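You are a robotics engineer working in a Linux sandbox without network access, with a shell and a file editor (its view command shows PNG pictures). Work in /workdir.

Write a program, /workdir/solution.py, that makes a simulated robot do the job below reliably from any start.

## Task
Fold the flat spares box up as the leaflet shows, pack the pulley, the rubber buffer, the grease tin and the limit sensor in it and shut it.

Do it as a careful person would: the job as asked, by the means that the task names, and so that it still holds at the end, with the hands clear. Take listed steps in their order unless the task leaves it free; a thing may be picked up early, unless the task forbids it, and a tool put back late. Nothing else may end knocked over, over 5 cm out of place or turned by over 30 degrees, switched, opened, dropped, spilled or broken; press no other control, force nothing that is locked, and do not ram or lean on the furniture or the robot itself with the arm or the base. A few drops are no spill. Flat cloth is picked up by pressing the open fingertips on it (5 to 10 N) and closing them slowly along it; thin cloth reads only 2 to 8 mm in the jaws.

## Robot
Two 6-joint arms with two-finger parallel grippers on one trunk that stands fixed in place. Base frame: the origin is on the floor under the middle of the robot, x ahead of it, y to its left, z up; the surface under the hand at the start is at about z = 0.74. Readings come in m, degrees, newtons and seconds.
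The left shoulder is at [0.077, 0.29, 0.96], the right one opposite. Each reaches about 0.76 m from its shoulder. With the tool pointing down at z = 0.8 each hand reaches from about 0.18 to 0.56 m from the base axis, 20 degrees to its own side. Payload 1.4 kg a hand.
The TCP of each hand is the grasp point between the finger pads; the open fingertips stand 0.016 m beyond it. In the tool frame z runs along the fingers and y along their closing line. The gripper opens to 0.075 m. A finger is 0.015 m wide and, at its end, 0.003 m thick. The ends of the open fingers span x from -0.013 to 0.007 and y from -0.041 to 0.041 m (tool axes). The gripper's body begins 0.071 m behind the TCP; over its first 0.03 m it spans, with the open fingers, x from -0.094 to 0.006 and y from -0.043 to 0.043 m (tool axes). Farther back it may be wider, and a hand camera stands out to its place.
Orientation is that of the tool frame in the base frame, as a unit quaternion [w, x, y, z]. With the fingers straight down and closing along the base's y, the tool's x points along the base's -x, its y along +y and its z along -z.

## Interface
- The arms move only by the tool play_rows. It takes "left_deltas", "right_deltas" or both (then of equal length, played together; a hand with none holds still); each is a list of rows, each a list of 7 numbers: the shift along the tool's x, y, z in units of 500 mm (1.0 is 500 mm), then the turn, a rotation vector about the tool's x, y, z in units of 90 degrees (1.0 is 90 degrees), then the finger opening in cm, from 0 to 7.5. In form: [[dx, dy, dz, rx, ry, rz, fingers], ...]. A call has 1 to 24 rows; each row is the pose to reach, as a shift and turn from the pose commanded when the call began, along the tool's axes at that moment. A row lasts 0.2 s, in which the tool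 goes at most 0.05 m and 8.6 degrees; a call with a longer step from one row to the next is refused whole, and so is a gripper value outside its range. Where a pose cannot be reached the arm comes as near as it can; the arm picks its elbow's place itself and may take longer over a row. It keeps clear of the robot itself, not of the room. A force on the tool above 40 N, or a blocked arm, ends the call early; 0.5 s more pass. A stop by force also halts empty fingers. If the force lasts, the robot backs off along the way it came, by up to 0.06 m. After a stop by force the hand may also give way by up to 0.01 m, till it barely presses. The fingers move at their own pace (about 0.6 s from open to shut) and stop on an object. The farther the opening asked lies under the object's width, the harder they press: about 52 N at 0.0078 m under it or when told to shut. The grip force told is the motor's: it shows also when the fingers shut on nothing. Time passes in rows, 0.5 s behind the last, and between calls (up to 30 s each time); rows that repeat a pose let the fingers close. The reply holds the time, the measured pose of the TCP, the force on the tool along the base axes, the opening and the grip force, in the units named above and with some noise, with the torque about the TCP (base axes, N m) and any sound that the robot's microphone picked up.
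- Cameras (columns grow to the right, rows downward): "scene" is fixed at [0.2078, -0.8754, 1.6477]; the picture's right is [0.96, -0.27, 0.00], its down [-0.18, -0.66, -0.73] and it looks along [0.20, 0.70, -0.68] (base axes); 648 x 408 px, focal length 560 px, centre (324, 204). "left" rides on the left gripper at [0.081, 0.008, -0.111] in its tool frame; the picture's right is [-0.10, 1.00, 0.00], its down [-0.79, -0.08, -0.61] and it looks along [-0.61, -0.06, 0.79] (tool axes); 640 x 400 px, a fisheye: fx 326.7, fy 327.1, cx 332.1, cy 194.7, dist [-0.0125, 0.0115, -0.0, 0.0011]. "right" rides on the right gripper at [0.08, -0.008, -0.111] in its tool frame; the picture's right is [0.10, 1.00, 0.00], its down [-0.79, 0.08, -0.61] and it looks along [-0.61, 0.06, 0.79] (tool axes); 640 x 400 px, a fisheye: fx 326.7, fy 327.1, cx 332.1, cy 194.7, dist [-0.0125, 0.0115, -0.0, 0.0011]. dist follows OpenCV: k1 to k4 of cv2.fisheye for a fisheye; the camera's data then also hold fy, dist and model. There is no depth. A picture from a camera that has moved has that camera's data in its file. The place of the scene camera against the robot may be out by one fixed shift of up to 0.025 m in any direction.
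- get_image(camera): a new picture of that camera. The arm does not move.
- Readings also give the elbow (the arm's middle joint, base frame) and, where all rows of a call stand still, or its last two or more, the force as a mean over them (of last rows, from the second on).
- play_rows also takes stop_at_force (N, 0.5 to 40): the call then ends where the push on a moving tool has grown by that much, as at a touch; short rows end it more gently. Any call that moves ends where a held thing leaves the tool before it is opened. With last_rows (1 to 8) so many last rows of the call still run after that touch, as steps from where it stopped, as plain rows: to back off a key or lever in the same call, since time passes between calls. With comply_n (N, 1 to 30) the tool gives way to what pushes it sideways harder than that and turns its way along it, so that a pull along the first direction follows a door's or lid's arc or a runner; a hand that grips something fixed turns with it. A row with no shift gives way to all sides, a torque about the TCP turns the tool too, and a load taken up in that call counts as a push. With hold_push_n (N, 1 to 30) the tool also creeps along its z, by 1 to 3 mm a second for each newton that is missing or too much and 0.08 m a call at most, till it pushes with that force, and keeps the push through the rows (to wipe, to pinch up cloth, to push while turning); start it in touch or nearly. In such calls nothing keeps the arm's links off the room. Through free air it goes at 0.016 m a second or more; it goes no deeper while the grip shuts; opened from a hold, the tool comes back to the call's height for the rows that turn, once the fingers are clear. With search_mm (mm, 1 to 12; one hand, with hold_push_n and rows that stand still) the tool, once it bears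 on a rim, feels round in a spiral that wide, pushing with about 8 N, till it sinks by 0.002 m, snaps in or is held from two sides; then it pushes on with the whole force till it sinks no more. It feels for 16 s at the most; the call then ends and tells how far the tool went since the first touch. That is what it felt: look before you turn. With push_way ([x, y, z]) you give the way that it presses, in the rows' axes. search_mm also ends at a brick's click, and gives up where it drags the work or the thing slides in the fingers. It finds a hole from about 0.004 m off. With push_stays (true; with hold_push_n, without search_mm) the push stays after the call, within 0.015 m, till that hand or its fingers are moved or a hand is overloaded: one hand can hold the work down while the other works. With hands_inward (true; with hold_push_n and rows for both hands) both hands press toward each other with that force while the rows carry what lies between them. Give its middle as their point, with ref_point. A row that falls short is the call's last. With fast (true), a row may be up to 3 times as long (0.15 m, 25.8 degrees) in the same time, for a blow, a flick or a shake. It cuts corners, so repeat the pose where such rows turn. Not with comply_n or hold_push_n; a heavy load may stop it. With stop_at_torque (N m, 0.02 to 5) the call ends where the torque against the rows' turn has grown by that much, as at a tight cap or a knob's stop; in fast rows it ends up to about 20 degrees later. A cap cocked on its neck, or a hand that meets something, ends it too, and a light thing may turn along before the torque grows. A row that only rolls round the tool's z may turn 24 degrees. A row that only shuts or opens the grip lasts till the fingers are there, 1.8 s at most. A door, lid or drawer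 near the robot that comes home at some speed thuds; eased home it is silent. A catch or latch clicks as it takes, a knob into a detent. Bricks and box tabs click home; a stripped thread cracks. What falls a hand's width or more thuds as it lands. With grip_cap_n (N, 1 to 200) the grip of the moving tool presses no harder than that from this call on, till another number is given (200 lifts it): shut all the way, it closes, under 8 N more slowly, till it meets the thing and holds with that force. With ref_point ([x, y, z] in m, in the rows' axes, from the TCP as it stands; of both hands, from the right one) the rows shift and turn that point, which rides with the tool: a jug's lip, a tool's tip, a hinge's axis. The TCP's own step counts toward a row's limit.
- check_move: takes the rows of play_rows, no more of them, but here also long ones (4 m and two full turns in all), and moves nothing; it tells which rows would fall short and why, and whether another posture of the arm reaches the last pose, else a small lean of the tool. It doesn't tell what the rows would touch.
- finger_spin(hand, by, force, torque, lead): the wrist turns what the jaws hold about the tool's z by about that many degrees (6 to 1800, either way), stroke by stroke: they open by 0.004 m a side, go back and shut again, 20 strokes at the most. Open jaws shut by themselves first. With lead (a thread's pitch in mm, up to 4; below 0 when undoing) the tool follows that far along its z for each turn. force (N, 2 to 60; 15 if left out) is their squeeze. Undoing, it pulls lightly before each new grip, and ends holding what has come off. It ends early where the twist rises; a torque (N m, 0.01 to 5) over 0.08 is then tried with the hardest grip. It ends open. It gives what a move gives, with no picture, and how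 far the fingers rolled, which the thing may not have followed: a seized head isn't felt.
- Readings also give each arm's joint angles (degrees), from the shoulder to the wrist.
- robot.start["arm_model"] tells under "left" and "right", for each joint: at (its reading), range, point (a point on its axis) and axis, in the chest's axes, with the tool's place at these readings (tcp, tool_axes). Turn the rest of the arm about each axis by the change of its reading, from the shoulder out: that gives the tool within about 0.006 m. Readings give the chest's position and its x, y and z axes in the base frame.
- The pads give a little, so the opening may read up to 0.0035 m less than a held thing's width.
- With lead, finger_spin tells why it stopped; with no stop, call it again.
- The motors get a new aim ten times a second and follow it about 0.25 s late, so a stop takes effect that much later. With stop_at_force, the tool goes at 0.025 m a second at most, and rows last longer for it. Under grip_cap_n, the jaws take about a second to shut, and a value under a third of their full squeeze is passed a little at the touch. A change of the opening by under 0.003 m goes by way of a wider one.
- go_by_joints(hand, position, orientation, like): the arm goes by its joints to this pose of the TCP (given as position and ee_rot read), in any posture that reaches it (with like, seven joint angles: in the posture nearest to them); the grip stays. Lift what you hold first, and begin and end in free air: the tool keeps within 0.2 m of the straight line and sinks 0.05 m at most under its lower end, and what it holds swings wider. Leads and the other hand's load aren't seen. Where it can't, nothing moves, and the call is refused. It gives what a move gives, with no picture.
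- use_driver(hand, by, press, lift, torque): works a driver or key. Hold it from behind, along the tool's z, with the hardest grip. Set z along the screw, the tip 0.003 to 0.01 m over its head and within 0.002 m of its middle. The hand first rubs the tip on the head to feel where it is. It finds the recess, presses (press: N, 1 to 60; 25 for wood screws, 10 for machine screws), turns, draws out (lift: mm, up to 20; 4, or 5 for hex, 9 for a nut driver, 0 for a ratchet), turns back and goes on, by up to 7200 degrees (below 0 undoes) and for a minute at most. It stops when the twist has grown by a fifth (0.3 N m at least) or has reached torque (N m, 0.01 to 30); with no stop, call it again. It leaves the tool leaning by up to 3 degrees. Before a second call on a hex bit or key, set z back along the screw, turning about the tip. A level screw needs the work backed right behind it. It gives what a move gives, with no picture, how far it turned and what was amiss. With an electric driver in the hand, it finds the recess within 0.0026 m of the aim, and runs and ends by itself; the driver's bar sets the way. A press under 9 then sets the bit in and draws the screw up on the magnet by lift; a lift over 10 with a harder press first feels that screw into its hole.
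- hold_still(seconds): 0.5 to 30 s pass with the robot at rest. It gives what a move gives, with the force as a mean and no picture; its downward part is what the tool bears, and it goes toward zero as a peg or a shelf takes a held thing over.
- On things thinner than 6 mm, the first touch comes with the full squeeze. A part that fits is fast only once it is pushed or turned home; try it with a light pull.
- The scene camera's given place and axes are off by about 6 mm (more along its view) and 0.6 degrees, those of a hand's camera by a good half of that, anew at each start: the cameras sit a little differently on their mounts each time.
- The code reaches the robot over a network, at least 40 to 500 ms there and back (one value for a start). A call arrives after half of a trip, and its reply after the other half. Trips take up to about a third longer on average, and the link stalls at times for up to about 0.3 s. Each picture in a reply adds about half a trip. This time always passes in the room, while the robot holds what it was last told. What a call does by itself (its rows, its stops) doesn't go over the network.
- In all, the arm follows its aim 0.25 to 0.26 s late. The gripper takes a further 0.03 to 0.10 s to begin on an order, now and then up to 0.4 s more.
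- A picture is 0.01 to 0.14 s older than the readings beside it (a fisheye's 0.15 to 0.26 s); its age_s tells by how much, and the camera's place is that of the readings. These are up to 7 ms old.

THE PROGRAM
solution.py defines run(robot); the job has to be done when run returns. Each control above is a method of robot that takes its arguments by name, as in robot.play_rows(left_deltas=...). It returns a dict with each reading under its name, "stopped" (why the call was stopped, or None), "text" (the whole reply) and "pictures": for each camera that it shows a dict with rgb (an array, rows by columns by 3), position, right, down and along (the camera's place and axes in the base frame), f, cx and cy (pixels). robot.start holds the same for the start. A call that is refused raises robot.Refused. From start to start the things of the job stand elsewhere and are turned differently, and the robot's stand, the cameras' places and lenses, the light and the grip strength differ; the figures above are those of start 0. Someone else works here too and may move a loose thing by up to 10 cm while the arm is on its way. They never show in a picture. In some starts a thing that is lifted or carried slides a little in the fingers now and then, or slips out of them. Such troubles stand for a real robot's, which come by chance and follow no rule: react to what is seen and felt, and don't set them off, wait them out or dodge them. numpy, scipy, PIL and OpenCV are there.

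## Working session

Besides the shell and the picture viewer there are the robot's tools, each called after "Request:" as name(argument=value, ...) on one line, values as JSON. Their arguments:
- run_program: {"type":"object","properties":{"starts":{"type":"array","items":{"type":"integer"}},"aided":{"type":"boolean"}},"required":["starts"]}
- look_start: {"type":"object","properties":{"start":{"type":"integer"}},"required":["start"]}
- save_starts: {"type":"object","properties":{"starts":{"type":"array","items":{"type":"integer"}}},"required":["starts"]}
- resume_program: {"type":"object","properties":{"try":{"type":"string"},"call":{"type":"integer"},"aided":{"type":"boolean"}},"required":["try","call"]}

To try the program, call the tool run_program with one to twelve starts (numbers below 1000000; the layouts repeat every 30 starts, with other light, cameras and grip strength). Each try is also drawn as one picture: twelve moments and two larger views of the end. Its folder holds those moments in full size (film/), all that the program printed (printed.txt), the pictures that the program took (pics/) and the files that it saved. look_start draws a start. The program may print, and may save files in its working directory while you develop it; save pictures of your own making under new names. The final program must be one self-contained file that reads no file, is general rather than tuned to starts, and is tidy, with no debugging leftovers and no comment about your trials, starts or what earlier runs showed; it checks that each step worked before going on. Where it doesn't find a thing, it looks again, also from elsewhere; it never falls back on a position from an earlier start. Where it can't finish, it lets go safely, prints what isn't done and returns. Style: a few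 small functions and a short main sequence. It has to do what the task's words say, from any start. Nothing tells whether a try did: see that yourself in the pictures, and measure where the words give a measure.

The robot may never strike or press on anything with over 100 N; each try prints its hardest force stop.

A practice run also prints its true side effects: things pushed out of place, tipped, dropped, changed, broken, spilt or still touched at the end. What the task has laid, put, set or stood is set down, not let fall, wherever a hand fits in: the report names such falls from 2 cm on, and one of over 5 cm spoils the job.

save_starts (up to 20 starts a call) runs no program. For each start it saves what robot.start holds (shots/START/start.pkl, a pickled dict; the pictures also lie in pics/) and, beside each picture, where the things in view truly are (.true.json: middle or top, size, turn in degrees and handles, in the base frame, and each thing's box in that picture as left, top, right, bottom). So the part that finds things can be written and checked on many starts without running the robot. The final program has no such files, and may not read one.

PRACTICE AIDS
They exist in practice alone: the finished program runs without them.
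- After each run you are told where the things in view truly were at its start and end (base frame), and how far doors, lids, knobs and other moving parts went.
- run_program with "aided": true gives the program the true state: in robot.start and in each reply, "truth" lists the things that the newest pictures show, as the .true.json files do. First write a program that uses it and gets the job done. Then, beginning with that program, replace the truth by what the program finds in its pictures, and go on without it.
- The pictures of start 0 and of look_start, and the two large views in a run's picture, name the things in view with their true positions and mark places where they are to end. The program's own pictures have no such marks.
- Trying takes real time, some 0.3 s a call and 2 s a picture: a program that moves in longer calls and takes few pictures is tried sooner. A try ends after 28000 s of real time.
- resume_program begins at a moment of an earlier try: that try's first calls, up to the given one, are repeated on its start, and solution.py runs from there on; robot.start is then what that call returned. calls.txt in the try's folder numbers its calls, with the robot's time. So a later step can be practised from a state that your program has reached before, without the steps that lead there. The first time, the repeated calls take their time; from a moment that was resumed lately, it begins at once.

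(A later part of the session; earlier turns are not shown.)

```bash
cd /workdir; cat seq.py
```

```text
from dev import *
HOME=shift(.35,.03,TABLE)
Z=np.array([0,0,1.])
def up(way,dz): return Way(shift(z=dz)@way.tip,way.grip)
def upright(T,height):
    "the same place and heading with the fingers straight down, at this height over the table"
    v=np.cross(T[:3,2],-Z); a=np.arcsin(min(1,norm(v)))
    return pose((T[0,3],T[1,3],TABLE+height),rotation(v/(norm(v)+1e-9)*a)@T[:3,:3])
def lift_off(b,arms,dz=.06):
    b.move({a:[Way(a.way.tip,a.way.grip,rows=2),up(a.way,dz)] for a in arms})
def go(b,arm,way,height=.08,**kw):
    "over everything to a way point"
    T=arm.way.tip; ways=[]
    if norm((T-way.tip)[:2,3])>.04:
        if T[2,3]<TABLE+height-.005: ways.append(Way(pose((*T[:2,3],TABLE+height),T[:3,:3]),arm.way.grip))
        if way.tip[2,3]<TABLE+height-.005: ways.append(Way(pose((*way.tip[:2,3],TABLE+height),way.tip[:3,:3]),way.grip))
    b.hover(arm,ways+[way],**kw)
def park(b,arm):
    s=1 if arm is b.left else -1
    go(b,arm,Way(shift(.32,s*.24,.86)@DOWN,arm.way.grip))
def drag(b):
    box=b.box; spots={b.left:(0,.10,CARD),b.right:(0,-.15,CARD)}
    def tip(T,a): return pose(apply(T,spots[a]))@DOWN
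    b.move({a:[Way(shift(z=.04)@tip(box.pose,a))] for a in spots},settle=1)
    b.move({a:[Way(shift(z=-.001)@tip(box.pose,a)),Way(tip(box.pose,a),0,-13*Z,2)] for a in spots},speed=.06,settle=1)
    F={a:-13*Z for a in spots}
    b.move({a:[Way(tip(between(box.pose,HOME,s),a),0,F[a],2) for s in np.linspace(0,1,6)[1:]] for a in spots},speed=1,settle=1)
    for i in range(3):
        for a in spots: F[a]=F[a]+400*(tip(HOME,a)-a.tip())[:3,3]*[1,1,0]
        b.move({a:[Way(tip(HOME,a),0,F[a],2)] for a in spots},settle=1)
    b.move({a:[Way(pose(a.tip()[:3,3]*[1,1,0]+(TABLE+CARD)*Z)@DOWN,0,-5*Z,2)] for a in spots})
    lift_off(b,spots); b.look(); b.say('dragged')
def hold(b,arm,place,lean,force=20):
    T=b.box.pose@shift(*place,CARD)@lean@DOWN
    go(b,arm,Way(T@shift(z=-.07)))
    b.move({arm:[Way(T@shift(z=-.02))]})
    b.move({arm:[Way(shift(z=-.001)@T),Way(shift(z=-.001)@T),Way(T,0,-force*Z,3)]},speed=.06,settle=1); b.look(); b.say('hold',arm)
def unhold(b,arm):
    T=arm.way.tip
    b.move({arm:[Way(T,rows=2),Way(T@shift(z=-.07))]})
def brace(holder,ways,share=.7):
    "the holder's way points that push back against these"
    w=holder.way
    return [Way(w.tip,w.grip,w.force*Z-share*k.force*[1,1,0],k.rows) for k in ways]
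def both(b,arm,ways,**kw):
    other=b.left if arm is b.right else b.right
    return b.move({arm:ways,other:brace(other,ways)},**kw)
def moment(angle,width): return width*np.interp(angle,[0,20,90,150],[0,.65,.8,.95])
def pry(b,arm,name,along,turn,lead=5.5,roll=0,cap=10,press=17,top=30,gap=.008,inside=.020):
    H=b.box.crease(name)@shift(x=along); L=PANELS[name][3]
    w=min(.075,L+gap+inside)
    def way(z=0,force=0,grip=w,rows=1):
        return Way(H@shift(0,L+gap,-CARD/2+z)@rx(-lead)@shift(y=-w/2)@ry(roll)@rz(turn)@DOWN,grip,-force*Z,rows)
    go(b,arm,way(.03),grip_cap_n=cap)
    b.move({arm:[way(0),way(0,press,rows=2)]},speed=.06,settle=1)
    b.move({arm:[way(0,press,0)]},settle=2)
    w=arm.width; now=inv(H)@arm.tip(); tag=f'pry {name} lead {lead:.1f} w-L={1000*(w-L):.1f} y={1000*(now[1,3]+w/2-L):.1f} tilt={np.degrees(np.arcsin(-now[1,2])):.1f} Fz={arm.force[2]:.0f}'
    excess=w-L
    if -.008<excess<.012:
        pivot=H@shift(0,L-w-.001,CARD/2); start=H@shift(0,L-w/2,0)@rx(-np.degrees(CARD/w))@ry(roll)@rz(turn)@DOWN
        b.move({arm:[Way(pivot@rx(a)@inv(pivot)@start,0,-(press-4)*Z) for a in np.linspace(0,top,6)[1:]]},settle=1)
    b.say(tag+f' then w-L={1000*(arm.width-L):.1f}')
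    T=arm.way.tip; w=min(.075,arm.width+.014)
    b.move({arm:[Way(T,w,arm.way.force*.7),Way(T,w,rows=2),Way(H@shift(0,L/2,.05)@ry(roll)@rz(turn)@DOWN,w)]},grip_cap_n=200); b.look()
    return excess
def sweep(b,arm,name,along,turn,roll=0,top=168,width=.146,w=.055,trace=False):
    H=b.box.crease(name)@shift(x=along); L=PANELS[name][3]; a0=b.box.angles[name]
    bite=np.clip(L*sin(a0),.003,.011)
    def at(y,z,lead,F=(0,0,0),rows=1): return Way(H@shift(0,y,z)@rx(-lead)@shift(y=-w/2)@ry(roll)@rz(turn)@DOWN,w,H[:3,:3]@F,rows)
    def way(a,back=0,dz=0,push=1):
        radial=np.array([0,cos(a),sin(a)]); tangent=np.array([0,-sin(a),cos(a)])
        F=tangent*moment(a,width)/L*np.clip((a-a0)/15,0,1)-radial*np.interp(a,[20,50,80],[6,4,0])
        return at(L*cos(a)+.0013*sin(a)+back,L*sin(a)-np.interp(a,[a0,60],[bite,.012])+dz,np.interp(a,[60,120],[8,3]),F*push)
    b.hover(arm,[way(a0,.007,.035,0)])
    both(b,arm,[way(a0,.007,-.001,0),way(a0,0,-.001,0),way(a0,0,-.001)._replace(rows=2)],speed=.06,settle=1); b.say('in',arm)
    if trace:
        for a in np.linspace(a0,90,11)[1:]: both(b,arm,[way(a)],settle=1); b.say(f'{a:.0f}',arm)
    else: both(b,arm,[way(a) for a in np.linspace(a0,90,11)[1:]],settle=1); b.say('90',arm)
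    if top<120:
        both(b,arm,[way(a) for a in (97,top-6)],settle=2); b.say('top',arm)
        both(b,arm,[way(a,push=0) for a in (90,70)]+[way(55,.006,.03,0)]); b.look(); b.say('off'); return
    y,z=-.6*L,.52*L; push=moment(140,width)/L*.9
    ways=[at(-.3*L,.66*L,4,(0,-push*1.3,-1),2)]
    for i in range(3):
        both(b,arm,ways+[at(y,z,3,(0,-push,-3),2)],settle=1); ways=[]
        lag=apply(inv(H)@arm.tip(),(0,0,0))[1]+w/2-y; b.say(f'over {lag*1000:.0f}',arm)
        push+=np.clip(300*lag,-3,3)
        if lag<.004: break
    both(b,arm,[at(y,z,3,(0,-push,-3),2),at(y,-y*np.tan(np.radians(180-top))+.0013,3,(0,-push*.6,-9),4)],settle=2); b.say('top',arm)
    both(b,arm,[at(y,z,3,rows=3),at(0,.7*L,5,rows=2),at(.012,L+.02,5)]); b.look(); b.say('off')
def lift_edge(b,arm,name,along,turn,lead=4.4,**kw):
    for i in range(6):
        if b.box.angles[name]+(b.box.angles['wall top'] if name=='inner wall' else 0)>(11 if name=='inner wall' else 7.5): return True
        lead+=np.clip(160*(pry(b,arm,name,along,turn,lead,**kw)+.0025),-2,2)
def raise_panel(b,arm,name,along,turn,top=168,roll=0,width=.146,w=.055,**kw):
    for i in range(2):
        if b.box.angles[name]<60 and lift_edge(b,arm,name,along,turn,roll=roll,**kw): sweep(b,arm,name,along,turn,top=top,roll=roll,width=width,w=w)
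def ear(b,arm,name,top=135):
    assert b.box.angles[PANELS[name][0]]>60
    sx=1 if 'far' in name else -1; sy=1 if 'front' in name else -1
    P=b.box.pose; side=PANELS[name][0]; a0=b.box.angles[side]
    R=P[:3,:3]@(rx(-10*sy)@rz(20*sy)@DOWN)[:3,:3]
    r=.036
    def way(a,back=0,dz=0,push=1):
        H=P@folded({**b.box.angles,side:np.interp(a,[30,110],[a0,88])})[side]@CREASES[name]
        p=apply(H@rx(a),(sx*.002,r,-.0013-.005-back)); n=(H@rx(a))[:3,2]
        return Way(pose(p+dz*Z,R),0,n*push*np.clip(a/20,0,1))
    go(b,arm,way(0,.018,.05,0))
    b.move({arm:[way(0,.018,0,0)]+[way(a) for a in np.linspace(0,top,11)]},speed=.1,settle=2); b.say('ear top',arm)
    b.move({arm:[way(a,push=0) for a in np.linspace(top,90,4)[1:]]+[way(90,.004,.05,0)]},speed=.1); b.look(); b.say('off')

def wall_edge(f,d):
    C=rx(f)@shift(y=.0471)@rx(d/2)@shift(y=.0069)@rx(d/2)
    return apply(C,(0,.0458,-.0013)),C[:3,2]
def raise_wall(b,arm,w=.025):
    H=b.box.crease('front wall'); d0=b.box.angles['wall top']+b.box.angles['inner wall']; f0=b.box.angles['front wall']
    bite=np.clip(wall_edge(f0,d0)[0][2],.003,.011)
    def way(f,d,back=0,dz=0,push=1):
        E,n=wall_edge(f,d); s=max(f+d,70)
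        F=n*np.interp(d-d0,[0,25],[0,2.4])-np.array([0,cos(f+d),sin(f+d)])*np.interp(f+d,[40,100,130],[4,2,0])
        return Way(H@pose(E-bite*np.array([0,cos(s),sin(s)])+[0,back,dz])@rx(-np.interp(f+d,[60,150],[20,8]))@shift(y=-w/2)@DOWN,w,H[:3,:3]@F*push)
    go(b,arm,way(f0,d0,.012,.04,0))
    both(b,arm,[way(f0,d0,.012,-.001,0),way(f0,d0,0,-.001,0),way(f0,d0,0,-.001)._replace(rows=2)],speed=.06,settle=1); b.say('in',arm)
    both(b,arm,[way(f,d) for f,d in ((f0+1,d0+8),(3,32),(5,45),(7,60),(10,75),(15,90))],speed=.1,settle=1); b.say('curl',arm)
    both(b,arm,[way(f,d) for f,d in ((25,100),(40,102),(55,100))],speed=.1,settle=1); b.say('up',arm)
    both(b,arm,[way(f,d,push=0) for f,d in ((50,80),(40,60),(30,45))]+[way(25,40,.01,.03,0)]); b.look(); b.say('off')
def pinch_side(b,arm,name,y=-.05):
    sx=1 if 'far' in name else -1
    def way(out,z,w,press=0): return Way(b.box.pose@shift(sx*(.0715+out),y,z)@ry(-2*sx)@rx(22)@rz(90)@DOWN,w,-press*Z)
    go(b,arm,way(.006,.075,.045),height=.075)
    b.move({arm:[way(.006,.022,.045)]},speed=.1,settle=1)
    b.move({arm:[way(0,.022,0)._replace(rows=3)]},settle=2,grip_cap_n=25); b.say('side',arm)
    return [way(.003,.022,.04)._replace(rows=2),way(.003,.075,.04)]
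def roll_wall(b,arm,along=0):
    H=b.box.crease('front wall')@shift(x=along); d0=b.box.angles['wall top']+b.box.angles['inner wall']; f0=b.box.angles['front wall']
    def way(f,d,lean,w=None,back=0,dz=0,push=1,rows=1):
        E,n=wall_edge(f,d); s=max(f+d,75)
        A=E-.011*np.array([0,cos(s),sin(s)])+np.array([0,np.interp(f+d,[120,180],[.003,0])+back,dz])
        if w is None: w=(.0013-A[1])/cos(lean)
        F=n*np.interp(f+d,[50,80,120,160,200,230],[0,1.2,1.5,2.8,2.8,0])*push
        return Way(H@pose(A)@rx(-lean)@shift(y=w/2)@DOWN,w,H[:3,:3]@F,rows)
    go(b,arm,way(f0,d0,25,.06,.025,.03,0))
    both(b,arm,[way(f0,d0,25,.06,.015,0,0)]+[way(f,d,25,.055) for f,d in zip(np.linspace(f0,78,5),np.linspace(d0,65,5))],speed=.08,settle=1); b.say('up',arm)
    both(b,arm,[way(82,78,24,.05,push=1.4),way(86,88,22,.045,push=2,rows=2)],speed=.06,settle=1); b.say('over',arm)
    unhold(b,b.right); b.say('free',arm)
    off=pinch_side(b,b.right,'far side'); b.move({b.right:off},grip_cap_n=200); b.say('released',arm)
    off=pinch_side(b,b.right,'near side'); b.save('held')
    b.move({arm:[way(90,d,l,rows=2) for d,l in ((95,21),(105,18),(120,13))]},speed=.06,settle=1); b.say('120',arm)
    b.move({arm:[way(90,d,l,rows=2) for d,l in ((135,8),(148,5),(160,3))]},speed=.06,settle=1); b.say('down',arm)
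    k=way(90,180,0)
    b.move({arm:[k._replace(rows=3),k._replace(grip=0)]},settle=2,grip_cap_n=30); b.say('pinch',arm); b.look()
    b.move({b.right:off},grip_cap_n=200)
    b.move({arm:[k._replace(grip=.03),Way(shift(z=.07)@k.tip,.03)]},grip_cap_n=200); b.look(); b.say('off')

def wall_way(P,z,w,rows=1): return Way(P@shift(0,.073,z)@DOWN,w,rows=rows)
def grip_wall(b,arm):
    P=b.box.pose
    go(b,arm,wall_way(P,.07,.04)); b.move({arm:[wall_way(P,.025,.04)]},settle=1); b.move({arm:[wall_way(P,.025,0)]},settle=3,grip_cap_n=25); b.say('grip',arm)
def free_wall(b,arm):
    T=arm.way.tip
    b.move({arm:[Way(T,.04,rows=3),Way(shift(z=.055)@T,.04)]},grip_cap_n=200)
def slide(b,arm,goal):
    grip_wall(b,arm)
    b.move({arm:[wall_way(goal,.025,0)]},speed=.1,settle=2); b.look(); b.say('slid',arm)
def lid_frame(f,l): return rx(f)@shift(y=.0471)@rx(l)
def lift_lid(b,arm):
    H=b.box.crease('back wall'); f0,l0=b.box.angles['back wall'],b.box.angles['lid']
    def way(f,l,tilt,w,dz=0,rows=1): return Way(H@shift(z=dz)@pose(apply(lid_frame(f,l),(0,.143,0)))@rx(tilt)@shift(z=.02)@rz(180)@DOWN,w,rows=rows)
    go(b,arm,way(f0,l0,-5,.04,.04)); b.move({arm:[way(f0,l0,-5,.04)]},settle=1); b.move({arm:[way(f0,l0,-5,0)]},settle=3,grip_cap_n=20); b.say('flap held',arm)
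    b.move({arm:[way(f,l,t,0) for f,l,t in ((8,4,4),(18,8,10),(28,12,15),(38,14,18),(48,16,20),(56,18,20))]},speed=.1,settle=1); b.say('lifted',arm)
    b.move({arm:[way(f,l,t,0) for f,l,t in ((44,14,20),(30,10,18),)]},speed=.1,settle=1)
    b.move({arm:[way(26,8,12,.06,0,3),way(26,8,12,.06,.04)]},grip_cap_n=200); b.look(); b.say('off')
def lid_way(b,f,l,tilt,w=.075,back=0,push=1,bite=.025,rows=1):
    H=b.box.crease('back wall'); C=lid_frame(f,l); s=max(f+l,90-tilt)
    p=apply(C,(0,.143,-.0013))+[0,back,0]-bite*np.array([0,cos(s),sin(s)])
    return Way(H@pose(p)@rx(-tilt)@shift(y=-w/2)@rz(180)@DOWN,w,H[:3,:3]@C[:3,2]*.8*push,rows)
def raise_lid(b,arm):
    f0,l0=b.box.angles['back wall'],b.box.angles['lid']
    k=lid_way(b,f0,l0,40,back=.016,push=0)
    b.hover(arm,[Way(k.tip@shift(z=-.07),.075),k]); b.say('under',arm)
    for part in (((f0+6,l0+2,40),(40,14,40)),((55,16,38),(70,18,35)),((82,20,32),(88,28,30))):
        b.move({arm:[lid_way(b,*k) for k in part]},speed=.1,settle=1); b.look(); b.say(str(part[-1]),arm)
def crush_ear(b,arm,name,top=174,r=.04):
    sx=1 if 'far' in name else -1
    P=b.box.pose; H=b.box.crease(name); a0=b.box.angles[name]
    R=P[:3,:3]@(rx(22)@ry(-22 if sx>0 else 0)@DOWN)[:3,:3]
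    def way(a,back=0,dz=0,push=1):
        p=apply(H@rx(a),(0,r,-.0013-np.interp(a,[90,170],[.004,.008])-back)); n=(H@rx(a))[:3,2]
        return Way(pose(p+dz*Z,R),0,n*push*np.interp(a,[a0,150,170],[0,1.2,2.5]))
    go(b,arm,way(a0,.012,.05,0))
    b.move({arm:[way(a0,.012,0,0)]+[way(a) for a in np.linspace(a0,top,9)]},speed=.1,settle=2); b.say('ear top',arm)
    b.move({arm:[way(a,push=0) for a in np.linspace(top,110,4)[1:]]+[way(110,.004,.05,0)]},speed=.1); b.look(); b.say('off')
def corner_way(b,out,w,rows=1,press=0): return Way(b.box.pose@shift(-.0715,.05,.032)@rx(-48)@shift(z=out)@rz(-90)@DOWN,w,-press*Z,rows)
def grip_corner(b,arm):
    go(b,arm,corner_way(b,.055,.035),height=.1); b.move({arm:[corner_way(b,0,.035)]},speed=.1,settle=1); b.move({arm:[corner_way(b,0,0)]},settle=3,grip_cap_n=40)
    b.move({arm:[corner_way(b,0,0,2,4)]},settle=1); b.say('corner',arm)
def free_corner(b,arm):
    T=arm.way.tip
    b.move({arm:[Way(T,.018,rows=3),Way(shift(0,.05,.025)@T,.018),Way(shift(0,.12,.05)@T,.018)]},grip_cap_n=200)
def tuck_way(H,f,l,g,D=.04,E=.025,w=None,tilt=None,press=1.5,rows=1):
    C=lid_frame(f,l); A=apply(C,(0,.143-D,-.0013)); B=apply(C@shift(y=.143)@rx(g),(0,E,-.0013))
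    if tilt is None: tilt=-np.degrees(np.arctan2(A[2]-B[2],A[1]-B[1]))
    if w is None: w=norm(A-B)
    return Way(H@pose(A)@rx(-tilt)@shift(y=-w/2)@rz(180)@DOWN,w,-press*Z,rows)
def backstop(b,arm):
    def way(out,z): return Way(b.box.pose@shift(0,.0778+out,z)@rx(-42)@DOWN,0)
    go(b,arm,way(.02,.06)); b.move({arm:[way(.015,.028),way(.002,.028)]},speed=.06,settle=1); b.say('backstop',arm)
def grasp_pose(arm,p,heading,lean): return pose(p)@rz(heading)@ry(-lean)@DOWN
def least_lean(arm,p,heading):
    for lean in range(5,60,5):
        if all(arm.solve(inv(arm.foot(arm.errors))@shift(z=dz)@grasp_pose(arm,p,heading,lean-5)@inv(TIP),arm.zero)[1]<1e-3 for dz in (0,.07)): return lean
    return 60
def pack(b,name,slot):
    t=b.items[name]; p=np.array([*t['centre'][:2],TABLE+.003])
    arm=b.left if p[1]>.02 else b.right; d=p-arm.points[0]; heading=np.degrees(np.arctan2(d[1],d[0])); w=t['size'][0]; turn=0
    if name=='limit sensor':
        k=round((heading-t['yaw'])/90); heading=t['yaw']+90*k; w=.044 if k%2 else .022
    lean=least_lean(arm,p,heading); print(name,arm.name,heading,lean,w,file=b.out)
    G=grasp_pose(arm,p,heading,lean)@shift(z=.008*np.tan(np.radians(lean))*sin(lean))@shift(x=.008*sin(lean)*0)
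    G=pose(p+[0,0,.006])@rz(heading)@ry(-lean)@shift(z=-.006/cos(lean)+.004*sin(lean))@DOWN
    go(b,arm,Way(shift(z=.05)@G,w+.025)); b.move({arm:[Way(G,w+.025)]},speed=.1,settle=1); b.move({arm:[Way(G,0)]},settle=3,grip_cap_n=20); b.say('got '+name,arm)
    D=b.box.pose@shift(*slot,CARD+.001)@inv(shift(p[0],p[1],TABLE)@rz(heading))@G
    b.move({arm:[Way(shift(z=.075)@G,0),Way(shift(z=.075)@D,0)]},settle=1); b.move({arm:[Way(D,0)]},speed=.1,settle=2); b.say('down',arm)
    b.move({arm:[Way(D,w+.01,rows=3),Way(shift(z=.075)@D,w+.01)]},grip_cap_n=200); b.look(); b.say('put',arm)
    print([ (n['name'],apply(inv(b.box.pose),n['centre'])*1000) for n in b.reply['truth'] if n['name']==name],file=b.out)
    park(b,arm)
def press_wall(b,arm,lean=46,force=9):
    T=b.box.pose@shift(0,.072,.0497)@rx(-lean)@DOWN
    go(b,arm,Way(shift(z=.03)@T)); b.move({arm:[Way(shift(z=.001)@T),Way(shift(z=.001)@T),Way(T,0,-force*Z,3)]},speed=.06,settle=1); b.say('wall held',arm)
def flap_way(H,f,l,g,tilt,E=.014,back=0,dz=0,push=3.5,rows=1):
    C=lid_frame(f,l)@shift(y=.143)@rx(g)
    p=apply(C,(0,E,-.0013-back))+[0,0,dz]
    return Way(H@pose(p)@rx(-tilt)@shift(y=.003*cos(f+l+tilt))@rz(180)@DOWN,0,H[:3,:3]@(C[:3,2]*push+C[:3,1]*push*.25),rows)
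def rub_lid(b,arm):
    H=b.box.crease('back wall'); g=b.box.angles['flap']
    go(b,arm,flap_way(H,0,0,g,35,back=.015,dz=.04,push=0))
    b.move({arm:[flap_way(H,0,0,g,35,back=.012,push=0),flap_way(H,0,0,g,35,push=0),flap_way(H,0,0,g+8,35,rows=2)]},speed=.06,settle=1); b.say('on flap',arm)
    for part in (((2,8,35),(8,15,33)),((18,20,28),(28,24,22)),((40,27,15),(52,30,10))):
        b.move({arm:[flap_way(H,f,l,g+12,t) for f,l,t in part]},speed=.1,settle=1); b.say(str(part[-1]),arm)
    b.move({arm:[flap_way(H,f,l,g,t,push=0) for f,l,t in ((40,22,15),(28,14,22),(18,10,28))]+[flap_way(H,15,8,g,35,back=.025,push=0)]},speed=.1,settle=1); b.look(); b.say('off',arm)
def flap_way(H,f,l,g,tilt,E=.012,back=0,dz=0,push=3.5,rows=1,w=.05):
    C=lid_frame(f,l)@shift(y=.143)@rx(g)
    p=apply(C,(0,E,-.0013-back))+[0,0,dz]
    return Way(H@pose(p)@rx(-tilt)@shift(y=-w/2)@rz(180)@DOWN,w,H[:3,:3]@(C[:3,2]*push+C[:3,1]*push*.25),rows)
def rub_lid(b,arm):
    H=b.box.crease('back wall'); g=b.box.angles['flap']
    go(b,arm,flap_way(H,0,0,g,12,back=.015,dz=.04,push=0))
    b.move({arm:[flap_way(H,0,0,g,12,back=.012,push=0),flap_way(H,0,0,g,12,push=0),flap_way(H,0,0,g+8,12,rows=2)]},speed=.06,settle=1); b.say('on flap',arm)
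    for part in (((1,3,12),),((2,8,10),(8,15,5)),((18,20,0),(28,24,-5)),((40,27,-10),(52,30,-15))):
        b.move({arm:[flap_way(H,f,l,g+12,t) for f,l,t in part]},speed=.1,settle=1); b.say(str(part[-1]),arm)
    b.move({arm:[flap_way(H,f,l,g,t,push=0) for f,l,t in ((40,22,-10),(28,14,0),(18,10,10))]+[flap_way(H,15,8,g,15,back=.02,push=0,w=.065)]},speed=.1,settle=1); b.look(); b.say('off',arm)
def lift_lid(b,arm):
    H=b.box.crease('back wall'); f0,l0=b.box.angles['back wall'],b.box.angles['lid']
    def way(f,l,tilt,w,dz=0,rows=1): return Way(H@shift(z=dz)@pose(apply(lid_frame(f,l),(0,.143,0)))@rx(tilt)@shift(z=.02)@rz(180)@DOWN,w,rows=rows)
    go(b,arm,way(f0,l0,0,.04,.04)); b.move({arm:[way(f0,l0,0,.04)]},settle=1); b.move({arm:[way(f0,l0,0,0)]},settle=3,grip_cap_n=20); b.say('flap held',arm)
    b.move({arm:[way(f,l,t,0) for f,l,t in ((8,4,14),(18,8,27),(28,12,38),(38,14,45),(45,15,48))]},speed=.1,settle=1); b.say('lifted',arm)
    b.move({arm:[way(f,l,t,0) for f,l,t in ((32,12,42),(18,6,26),)]},speed=.1,settle=1)
    b.move({arm:[way(14,4,18,.06,0,3),way(14,4,10,.06,.04)]},grip_cap_n=200); b.look(); b.say('off')
def lift_lid(b,arm):
    H=b.box.crease('back wall'); f0,l0=b.box.angles['back wall'],b.box.angles['lid']
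    def way(f,l,tilt,w,dz=0,rows=1,pull=0): return Way(H@shift(z=dz)@pose(apply(lid_frame(f,l),(0,.143,0)))@rx(tilt)@shift(z=.02)@rz(180)@DOWN,w,(H@rx(f))[:3,1]*pull,rows)
    go(b,arm,way(f0,l0,0,.04,.04)); b.move({arm:[way(f0,l0,0,.04)]},settle=1); b.move({arm:[way(f0,l0,0,0)]},settle=3,grip_cap_n=20); b.say('flap held',arm)
    b.move({arm:[way(f,l,t,0,pull=1) for f,l,t in ((8,2,10),(18,4,20),(28,6,26),(38,8,26),(48,10,22))]},speed=.1,settle=1); b.say('lifted',arm)
    b.move({arm:[way(f,l,t,0) for f,l,t in ((34,8,25),(20,4,20),)]},speed=.1,settle=1)
    b.move({arm:[way(16,3,15,.06,0,3),way(16,3,10,.06,.04)]},grip_cap_n=200); b.look(); b.say('off')

def shut(b):
    press_wall(b,b.left); arm=b.right
    lift_lid(b,arm); b.save("lifted")
    f0,l0=b.box.angles['back wall'],b.box.angles['lid']; H=b.box.crease('back wall')
    assert f0+l0>8
    k=lid_way(b,f0,l0,40,w=.075,back=.016,push=0,bite=.03)
    b.hover(arm,[lid_way(b,f0,l0,40,w=.075,back=.04,push=0,bite=-.03),k]); b.say('under',arm)
    for part in (((f0+8,l0+2,38),(45,5,32),(60,7,25)),((77,9,20),(88,16,18),(90,26,18)),((90,38,16),(90,48,14))):
        b.move({arm:[lid_way(b,*k,w=.075,bite=.03) for k in part]},speed=.1,settle=1); b.say(str(part[-1]),arm)
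    b.save('half')
    T=b.left.way.tip
    b.move({b.left:[Way(T,rows=2),Way(shift(0,.01,.006)@T),Way(shift(0,.10,.05)@T)]}); b.look('left'); b.say('free',arm)
    b.move({arm:[lid_way(b,*k,w=.075,bite=bite,push=0) for k,bite in (((90,56,8),.032),((89,64,2),.034))]},speed=.1,settle=1); b.say('64',arm)
    b.look('left'); b.save('low')
def tuck(b):
    arm=b.right; H=b.box.crease('back wall'); kw=dict(D=.034,E=.018,press=1)
    b.move({arm:[tuck_way(H,89,66,60,rows=3,**kw),tuck_way(H,89,66,80,rows=2,**kw),tuck_way(H,89,68,104,rows=2,**kw)]},speed=.06,settle=1); b.say('tuck',arm); b.look('left')
    b.move({arm:[tuck_way(H,88,75,104,rows=2,**kw),tuck_way(H,88,82,100,rows=2,**kw)]},speed=.06,settle=1); b.say('in',arm); b.look('left'); b.save('in')
    H=b.box.crease('back wall'); kw['press']=2
    b.move({arm:[tuck_way(H,88,84,100,w=.06,tilt=3,rows=4,**kw)]},speed=.06,settle=1); b.say('open',arm)
    b.move({arm:[tuck_way(H,90,90,90,w=.06,tilt=12,rows=3,**kw)]},speed=.06,settle=2); b.say('shut',arm); b.look('left')
    b.move({arm:[Way(shift(z=.05)@arm.way.tip,.06)]},speed=.04,settle=2); b.look(); b.say('off',arm); b.robot.hold_still(seconds=10); b.look('left');  b.say('later',arm)

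def corner(H,slope,tilt,w,D=.04,press=0,rows=1,f=88):
    A=apply(lid_frame(f,180-slope-f),(0,.143-D,-.0013))
    return Way(H@pose(A)@rx(tilt)@shift(y=-w/2)@rz(180)@DOWN,w,-press*Z,rows)
def tuck(b,D=.038):
    arm=b.right; H=b.box.crease('back wall')
    b.move({arm:[corner(H,25,-2,.073,D,rows=2),corner(H,25,-2,.062,D,rows=2)]},speed=.06,settle=1); b.say('ready',arm); b.look('left')
    b.move({arm:[corner(H,25,0,.03,D,rows=8)]},speed=.06,settle=2,grip_cap_n=10); b.say('tuck',arm); b.look('left')
    w=arm.width; D=w*.97+.002; H=b.box.crease('back wall')
    b.move({arm:[corner(H,s,24-s,w,D,rows=3)._replace(grip=.03) for s in (19,13,8)]},speed=.06,settle=1); b.say('in',arm); b.look('left'); b.save('in')
    H=b.box.crease('back wall')
    b.move({arm:[corner(H,8,8,w+.012,D,1,3),corner(H,6,-3,w+.018,D,1,3)]},speed=.06,settle=1,grip_cap_n=200); b.say('open',arm)
    b.move({arm:[corner(H,0,-12,w+.018,D,3,4,90)]},speed=.06,settle=2); b.say('shut',arm); b.look('left')
    b.move({arm:[Way(shift(z=.05)@arm.way.tip,.06)]},speed=.04,settle=2); b.look(); b.say('off',arm); b.robot.hold_still(seconds=10); b.look('left');  b.say('later',arm)
def on_lid(H,slope,r,lean=38,w=.03,F=(0,0,0),rows=1,f=87):
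    A=apply(lid_frame(f,180-slope-f),(0,r,-.0013))
    return Way(H@pose(A)@rx(-lean)@shift(y=-w/2)@rz(180)@DOWN,w,np.array(F,float),rows)
def tuck(b):
    arm=b.right; H=b.box.crease('back wall'); r=.05
    b.move({arm:[on_lid(H,28,.105,40,.07),on_lid(H,25,.08,42,.04),on_lid(H,21,r,42,.02,(0,.7,-2))]},speed=.08,settle=1); b.say('near hinge',arm); b.look('left')
    P=b.box.pose; H=b.box.crease('back wall')
    def at(y,z,F=0,rows=1): return Way(P@shift(0,y,z)@rx(-40)@DOWN,0,np.array([0,-F,0]),rows)
    b.hover(b.left,[at(.10,.09)]); b.say('ready',b.left)
    b.move({b.left:[at(.084,.079),at(.078,.071,.8),at(.069,.066,1.8),at(.061,.063,2.8,2)],arm:[on_lid(H,21,r,42,.02,(0,2.5,-3),5)]},speed=.04,settle=2); b.say('tuck',b.left); b.look('left'); b.look('right')
    b.move({b.left:[at(.061,.056,3,3)],arm:[on_lid(H,15,r,42,.02,(0,3,-4),3),on_lid(H,8,r,42,.02,(0,3,-8),4)]},speed=.04,settle=2); b.say('in',b.left); b.say('in',arm); b.look('left'); b.save('in')
    b.move({b.left:[at(.075,.058,0,2),at(.12,.09)],arm:[on_lid(H,8,r,42,.02,(0,1,-4),3)]},speed=.06,settle=1); b.say('open',arm)
    b.move({arm:[on_lid(H,0,r,42,.02,(0,3,-9),4,90)]},speed=.06,settle=2); b.say('shut',arm); b.look('left'); b.save('shut')
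    b.move({arm:[Way(shift(z=.05)@arm.way.tip,.02)]},speed=.04,settle=2); b.look(); b.say('off',arm); b.robot.hold_still(seconds=10); b.look('left');  b.say('later',arm)
def on_flap(H,slope,g,E=.024,out=0,push=0,rows=1,lean=38):
    C=H@lid_frame(89,91-slope)@shift(y=.143)@rx(g)
    return Way(pose(apply(C,(0,E,-.0013-.0035*abs(cos(g-slope-lean+90))-out)))@pose(R=H[:3,:3])@rx(lean)@rz(180)@DOWN,0,C[:3,2]*push,rows)
def shut(b):
    press_wall(b,b.left); arm=b.right
    lift_lid(b,arm); b.save("lifted")
    f0,l0=b.box.angles['back wall'],b.box.angles['lid']; H=b.box.crease('back wall')
    assert f0+l0>8
    k=lid_way(b,f0,l0,40,w=.075,back=.016,push=0,bite=.03)
    b.hover(arm,[lid_way(b,f0,l0,40,w=.075,back=.04,push=0,bite=-.03),k]); b.say('under',arm)
    for part in (((f0+8,l0+2),(45,5),(60,7)),((77,9),(88,16),(90,26)),((90,38),(90,48))):
        b.move({arm:[lid_way(b,*k,40,w=.075,bite=.032) for k in part]},speed=.1,settle=1); b.say(str(part[-1]),arm)
    b.move({arm:[on_lid(H,35,.108,45,.04,f=90),on_lid(H,30,.105,45,.02,f=90),on_lid(H,30,.055,42,.02,f=89)]},speed=.08,settle=1); b.say('near hinge',arm); b.look('left'); b.save('low')
def tuck(b,r=.055):
    arm=b.right; H=b.box.crease('back wall'); T=b.left.way.tip
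    b.move({b.left:[Way(T,rows=2),Way(shift(0,.01,.004)@T),Way(shift(0,.045,.02)@T)]})
    b.move({arm:[on_lid(H,19,r,42,.02,(0,0,-2),3,89)]},speed=.06,settle=1); b.say('19',arm); b.look('left'); H=b.box.crease('back wall')
    b.hover(b.left,[on_flap(H,19,57,out=.025)]); b.say('ready',b.left)
    b.move({b.left:[on_flap(H,19,g,push=p) for g,p in ((57,0),(75,1.4),(95,3),(112,4.2))],arm:[on_lid(H,19,r,42,.02,(0,0,-2),4,89),on_lid(H,19,r,42,.02,(0,3,-4),4,89)]},speed=.04,settle=2); b.say('tuck',b.left); b.look('left')
    b.move({b.left:[on_flap(H,9,109,.017,push=5,rows=6)],arm:[on_lid(H,9,r,42,.02,(0,4,-9),6,89)]},speed=.04,settle=2); b.say('in',b.left); b.say('in',arm); b.look('left'); b.save('in')
    T=b.left.way.tip
    b.move({b.left:[Way(shift(0,.012,.004)@T,rows=2),Way(shift(0,.06,.04)@T)],arm:[on_lid(H,8,r,42,.02,(0,1,-4),3,89)]},speed=.06,settle=1); b.say('open',arm)
    b.move({arm:[on_lid(H,0,r,42,.02,(0,3,-9),4,90)]},speed=.06,settle=2); b.say('shut',arm); b.look('left'); b.save('shut')
    b.move({arm:[Way(shift(z=.07)@arm.way.tip,.02)]},speed=.04,settle=2); b.look(); b.say('off',arm); b.robot.hold_still(seconds=10); b.look('left');  b.say('later',arm)
```

```bash
cd /workdir; cat runs/029_start26/solution.py; echo ------; for r in 024 026 031 035 047 052; do echo "## $r"; cat runs/${r}_start26/solution.py; done; cat show.sh sh2.sh util.py mont.py
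```

```text
import sys; sys.path.insert(0,'/workdir')
from seq import *
@guarded
def run(robot):
    b=resumed(robot,'026_start26','held'); arm=b.left; angles=dict(b.box.angles); b.look()
    H=b.box.crease('front wall')
    def way(f,d,lean,w=None,back=0,dz=0,push=1,rows=1):
        E,n=wall_edge(f,d); s=max(f+d,75)
        A=E-.011*np.array([0,cos(s),sin(s)])+np.array([0,np.interp(f+d,[120,180],[.003,0])+back,dz])
        if w is None: w=(.0013-A[1])/cos(lean)
        F=n*np.interp(f+d,[50,80,120,160,200,230],[0,1.2,1.5,2.8,2.8,0])*push
        return Way(H@pose(A)@rx(-lean)@shift(y=w/2)@DOWN,w,H[:3,:3]@F,rows)
    def low(w,z,rows=1,press=0): return Way(H@shift(0,.0013-w/2,z-.0013)@DOWN,w,-press*Z,rows)
    b.move({arm:[way(90,d,l,rows=2) for d,l in ((95,21),(105,18),(120,13))]},speed=.06,settle=1); b.say('120',arm)
    b.move({arm:[way(90,d,l,rows=2) for d,l in ((135,7),)]+[low(.034,.012,2),low(.034,.003,2)]},speed=.06,settle=1); b.say('down',arm); b.look('left')
    k=low(.011,.003)
    b.move({arm:[k._replace(rows=4),k._replace(grip=0)]},settle=2,grip_cap_n=30); b.say('pinch',arm); b.look('left')
    b.move({arm:[k._replace(grip=0.03,rows=2),low(.03,.075)]},grip_cap_n=200); b.look(); b.say('open',arm)
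    T=b.box.pose@shift(0,.072,.051)@rz(-90)@DOWN
    go(b,arm,Way(shift(z=.02)@T)); b.save('pinched')
    for f in (5,10,15,22,30):
        b.move({arm:[Way(T,0,-f*Z,2)]},speed=.06,settle=1); b.say(f'press {f}',arm)
    b.move({arm:[Way(T,rows=2),Way(shift(z=.03)@T)]}); b.look('left'); b.look(); b.say('off')
    def way(out,z,w,press=0): return Way(b.box.pose@shift(-(.0715+out),-.05,z)@ry(2)@rx(22)@rz(90)@DOWN,w,-press*Z)
    b.move({b.right:[way(.003,.022,.04)._replace(rows=2),way(.003,.075,.04)]}); b.look(); b.say('free'); b.save('wall')
    b.look('right')
------
## 024
import sys; sys.path.insert(0,'/workdir')
from seq import *
@guarded
def run(robot):
    st=which(robot); b=Dev(robot,st); b.look()
    drag(b)
    if norm((b.box.pose-HOME)[:2,3])>.008 or abs(b.box.pose[1,0])>.06: drag(b)
    hold(b,b.right,(0,-.16),rx(15),14)
    lift_edge(b,b.left,'inner wall',0,0,top=44)
    unhold(b,b.right); hold(b,b.right,(-.008,-.05),rx(18),20)
    raise_panel(b,b.left,'far side',-.04,0,roll=-14,top=155)
    raise_panel(b,b.left,'near side',.04,180,roll=14,top=155)
    b.save('sides')
    unhold(b,b.right); hold(b,b.left,(0,.055),rx(-18),14)
    ear(b,b.right,'far back ear')
    ear(b,b.right,'near back ear')
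    unhold(b,b.left); go(b,b.left,Way(b.box.pose@shift(.09,.12,.09)@rx(-10)@DOWN)); hold(b,b.right,(0,-.03),rx(15),18)
    ear(b,b.left,'far front ear',140)
    ear(b,b.left,'near front ear')
    b.save('ears')
    raise_wall(b,b.left)
    b.save('raised')
    roll_wall(b,b.left)
    b.save('wall')
    park(b,b.left); unhold(b,b.right); park(b,b.right); b.look(); b.say('end')
## 026
import sys; sys.path.insert(0,'/workdir')
from seq import *
@guarded
def run(robot):
    b=resumed(robot,'024_start26','ears'); b.look()
    raise_wall(b,b.left)
    b.save('raised')
    roll_wall(b,b.left)
    b.save('wall')
    park(b,b.left); park(b,b.right); b.look(); b.say('end')
## 031
import sys; sys.path.insert(0,'/workdir')
from seq import *
@guarded
def run(robot):
    b=resumed(robot,'029_start26','wall'); arm=b.left
    b.move({arm:[Way(shift(0,.08,.03)@arm.way.tip)]})
    park(b,b.left); park(b,b.right); b.look()
    T=b.box.pose@shift(0,.070,.051)@rz(-90)@DOWN
    go(b,arm,Way(shift(z=.02)@T))
    for f in (3,6,10,15,22):
        b.move({arm:[Way(T,0,-f*Z,2)]},speed=.06,settle=1); b.say(f'press {f}',arm)
    b.move({arm:[Way(T,rows=2),Way(shift(z=.03)@T)]}); b.look('left'); b.look(); b.say('off')
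    park(b,b.left); b.look(); b.save('wall'); b.say('end')
## 035
import sys; sys.path.insert(0,'/workdir')
from seq import *
@guarded
def run(robot):
    b=resumed(robot,'034_start26','wings'); b.look()
    sweep(b,b.right,'near wing',-.038,0,roll=-24,top=168,width=.26,w=.05,trace=True)
    sweep(b,b.right,'far wing',.038,180,roll=24,top=168,width=.26,w=.05) 
    b.save('wings')
    raise_panel(b,b.right,'flap',0,180,top=172,width=.125,w=.05)
    unhold(b,b.left); park(b,b.right); b.look(); b.save('flap')
    slide(b,b.left,shift(.33,0,TABLE))
    crush_ear(b,b.right,'far back ear'); crush_ear(b,b.right,'near back ear'); b.save('crushed')
    lift_lid(b,b.right); b.save('lifted')
    raise_lid(b,b.right); b.look('right'); b.look('left'); b.look(); b.save('half')
## 047
import sys; sys.path.insert(0,'/workdir')
from seq import *
from util import load
import os
@guarded
def run(robot):
    b=resumed(robot,'035_start26','wings'); b.look()
    raise_panel(b,b.right,'flap',0,180,top=110,width=.125,w=.05)
    unhold(b,b.left); park(b,b.right); b.look(); b.save('flap')
    slide(b,b.left,shift(.33,0,TABLE))
    crush_ear(b,b.right,'far back ear'); crush_ear(b,b.right,'near back ear'); b.save('crushed')
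    free_wall(b,b.left); park(b,b.left); park(b,b.right); b.look()
    here=os.getcwd(); os.chdir('/workdir'); b.items=load(26)[1]; os.chdir(here)
    for name,slot in (('grease tin',(.027,-.026)),('limit sensor',(.027,.026)),('rubber buffer',(-.022,-.026)),('pulley',(-.027,.026))): pack(b,name,slot)
    b.look(); b.say('packed'); b.save('packed')
    shut(b); tuck(b)
## 052
import sys; sys.path.insert(0,'/workdir')
from seq import *
@guarded
def run(robot):
    b=resumed(robot,'047_start26','packed'); b.calls-=1; b.look()
    shut(b); tuck(b)
#!/bin/bash
for d in /workdir/runs/$(printf %03d $1)_*; do echo "== ${d##*/}"; grep -v "${2:-xxxx}" $d/out.txt | sed 's/ B\[/ [/' | cut -c1-${3:-170}; tail -3 $d/printed.txt | cut -c1-200; done
./show.sh $1 "$2" 200 | sed 's/FS=[0-9]* \|NS=[0-9]* \|[FN]FE=[0-9]* \|front=[0-9]* \|top=[0-9]* \|inner=[0-9]* //g'
import json,pickle,numpy as np,cv2
def load(i):
    d=pickle.load(open(f'shots/{i}/start.pkl','rb'))
    th={}
    for c in ['scene','left','right']:
        for t in json.load(open(f'shots/{i}/pics/000_{c}.true.json'))['things']: th[t['name']]=t
    return d,th
def project(cam,P):
    P=np.asarray(P,float)
    d=P-np.asarray(cam['position'])
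    x=d@np.asarray(cam['right']);y=d@np.asarray(cam['down']);z=d@np.asarray(cam['along'])
    if cam.get('model')=='fisheye':
        r=np.hypot(x,y)+1e-12; th=np.arctan2(r,z); k=cam['dist']
        td=th*(1+k[0]*th**2+k[1]*th**4+k[2]*th**6+k[3]*th**8)
        return np.stack([cam['cx']+cam['f']*td*x/r,cam['cy']+cam['fy']*td*y/r],-1)
    return np.stack([cam['cx']+cam['f']*x/z,cam['cy']+cam['f']*y/z],-1)
def ortho(cam,c,a,xr,yr,res,z=0.743):
    xs=np.arange(xr[1],xr[0],-res); ys=np.arange(yr[1],yr[0],-res)
    X,Y=np.meshgrid(xs,ys,indexing='ij')
    P=np.stack([c[0]+np.cos(a)*X-np.sin(a)*Y,c[1]+np.sin(a)*X+np.cos(a)*Y,X*0+z],-1)
    uv=project(cam,P).astype(np.float32)
    return cv2.remap(cam['rgb'],uv[...,0],uv[...,1],cv2.INTER_CUBIC)
import sys,glob,cv2,numpy as np
# mont.py run cols scale [pattern ...]
run=glob.glob(f'runs/{int(sys.argv[1]):03d}_*')[0]; cols=int(sys.argv[2]); sc=float(sys.argv[3])
fs=[f for f in sorted(glob.glob(run+'/pics/*.png')) if '/000_' not in f]
if len(sys.argv)>4:
    sel=[]
    for a in sys.argv[4:]:
        if ':' in a: sel+=fs[slice(*[int(x) if x else None for x in a.split(':')])]
        else: sel.append(fs[int(a)])
    fs=sel
ims=[]
for f in fs:
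    im=cv2.imread(f)[:400,:640]
    im=(255*(im/255.)**.75).astype(np.uint8)
    im=cv2.resize(im,None,fx=sc,fy=sc,interpolation=cv2.INTER_AREA if sc<1 else cv2.INTER_CUBIC)
    cv2.putText(im,f.split('/')[-1][:-4],(3,14),0,.5,(0,255,255),1); ims.append(im)
while len(ims)%cols: ims.append(ims[0]*0)
cv2.imwrite('v/a.png',np.vstack([np.hstack(ims[i:i+cols]) for i in range(0,len(ims),cols)]))
```

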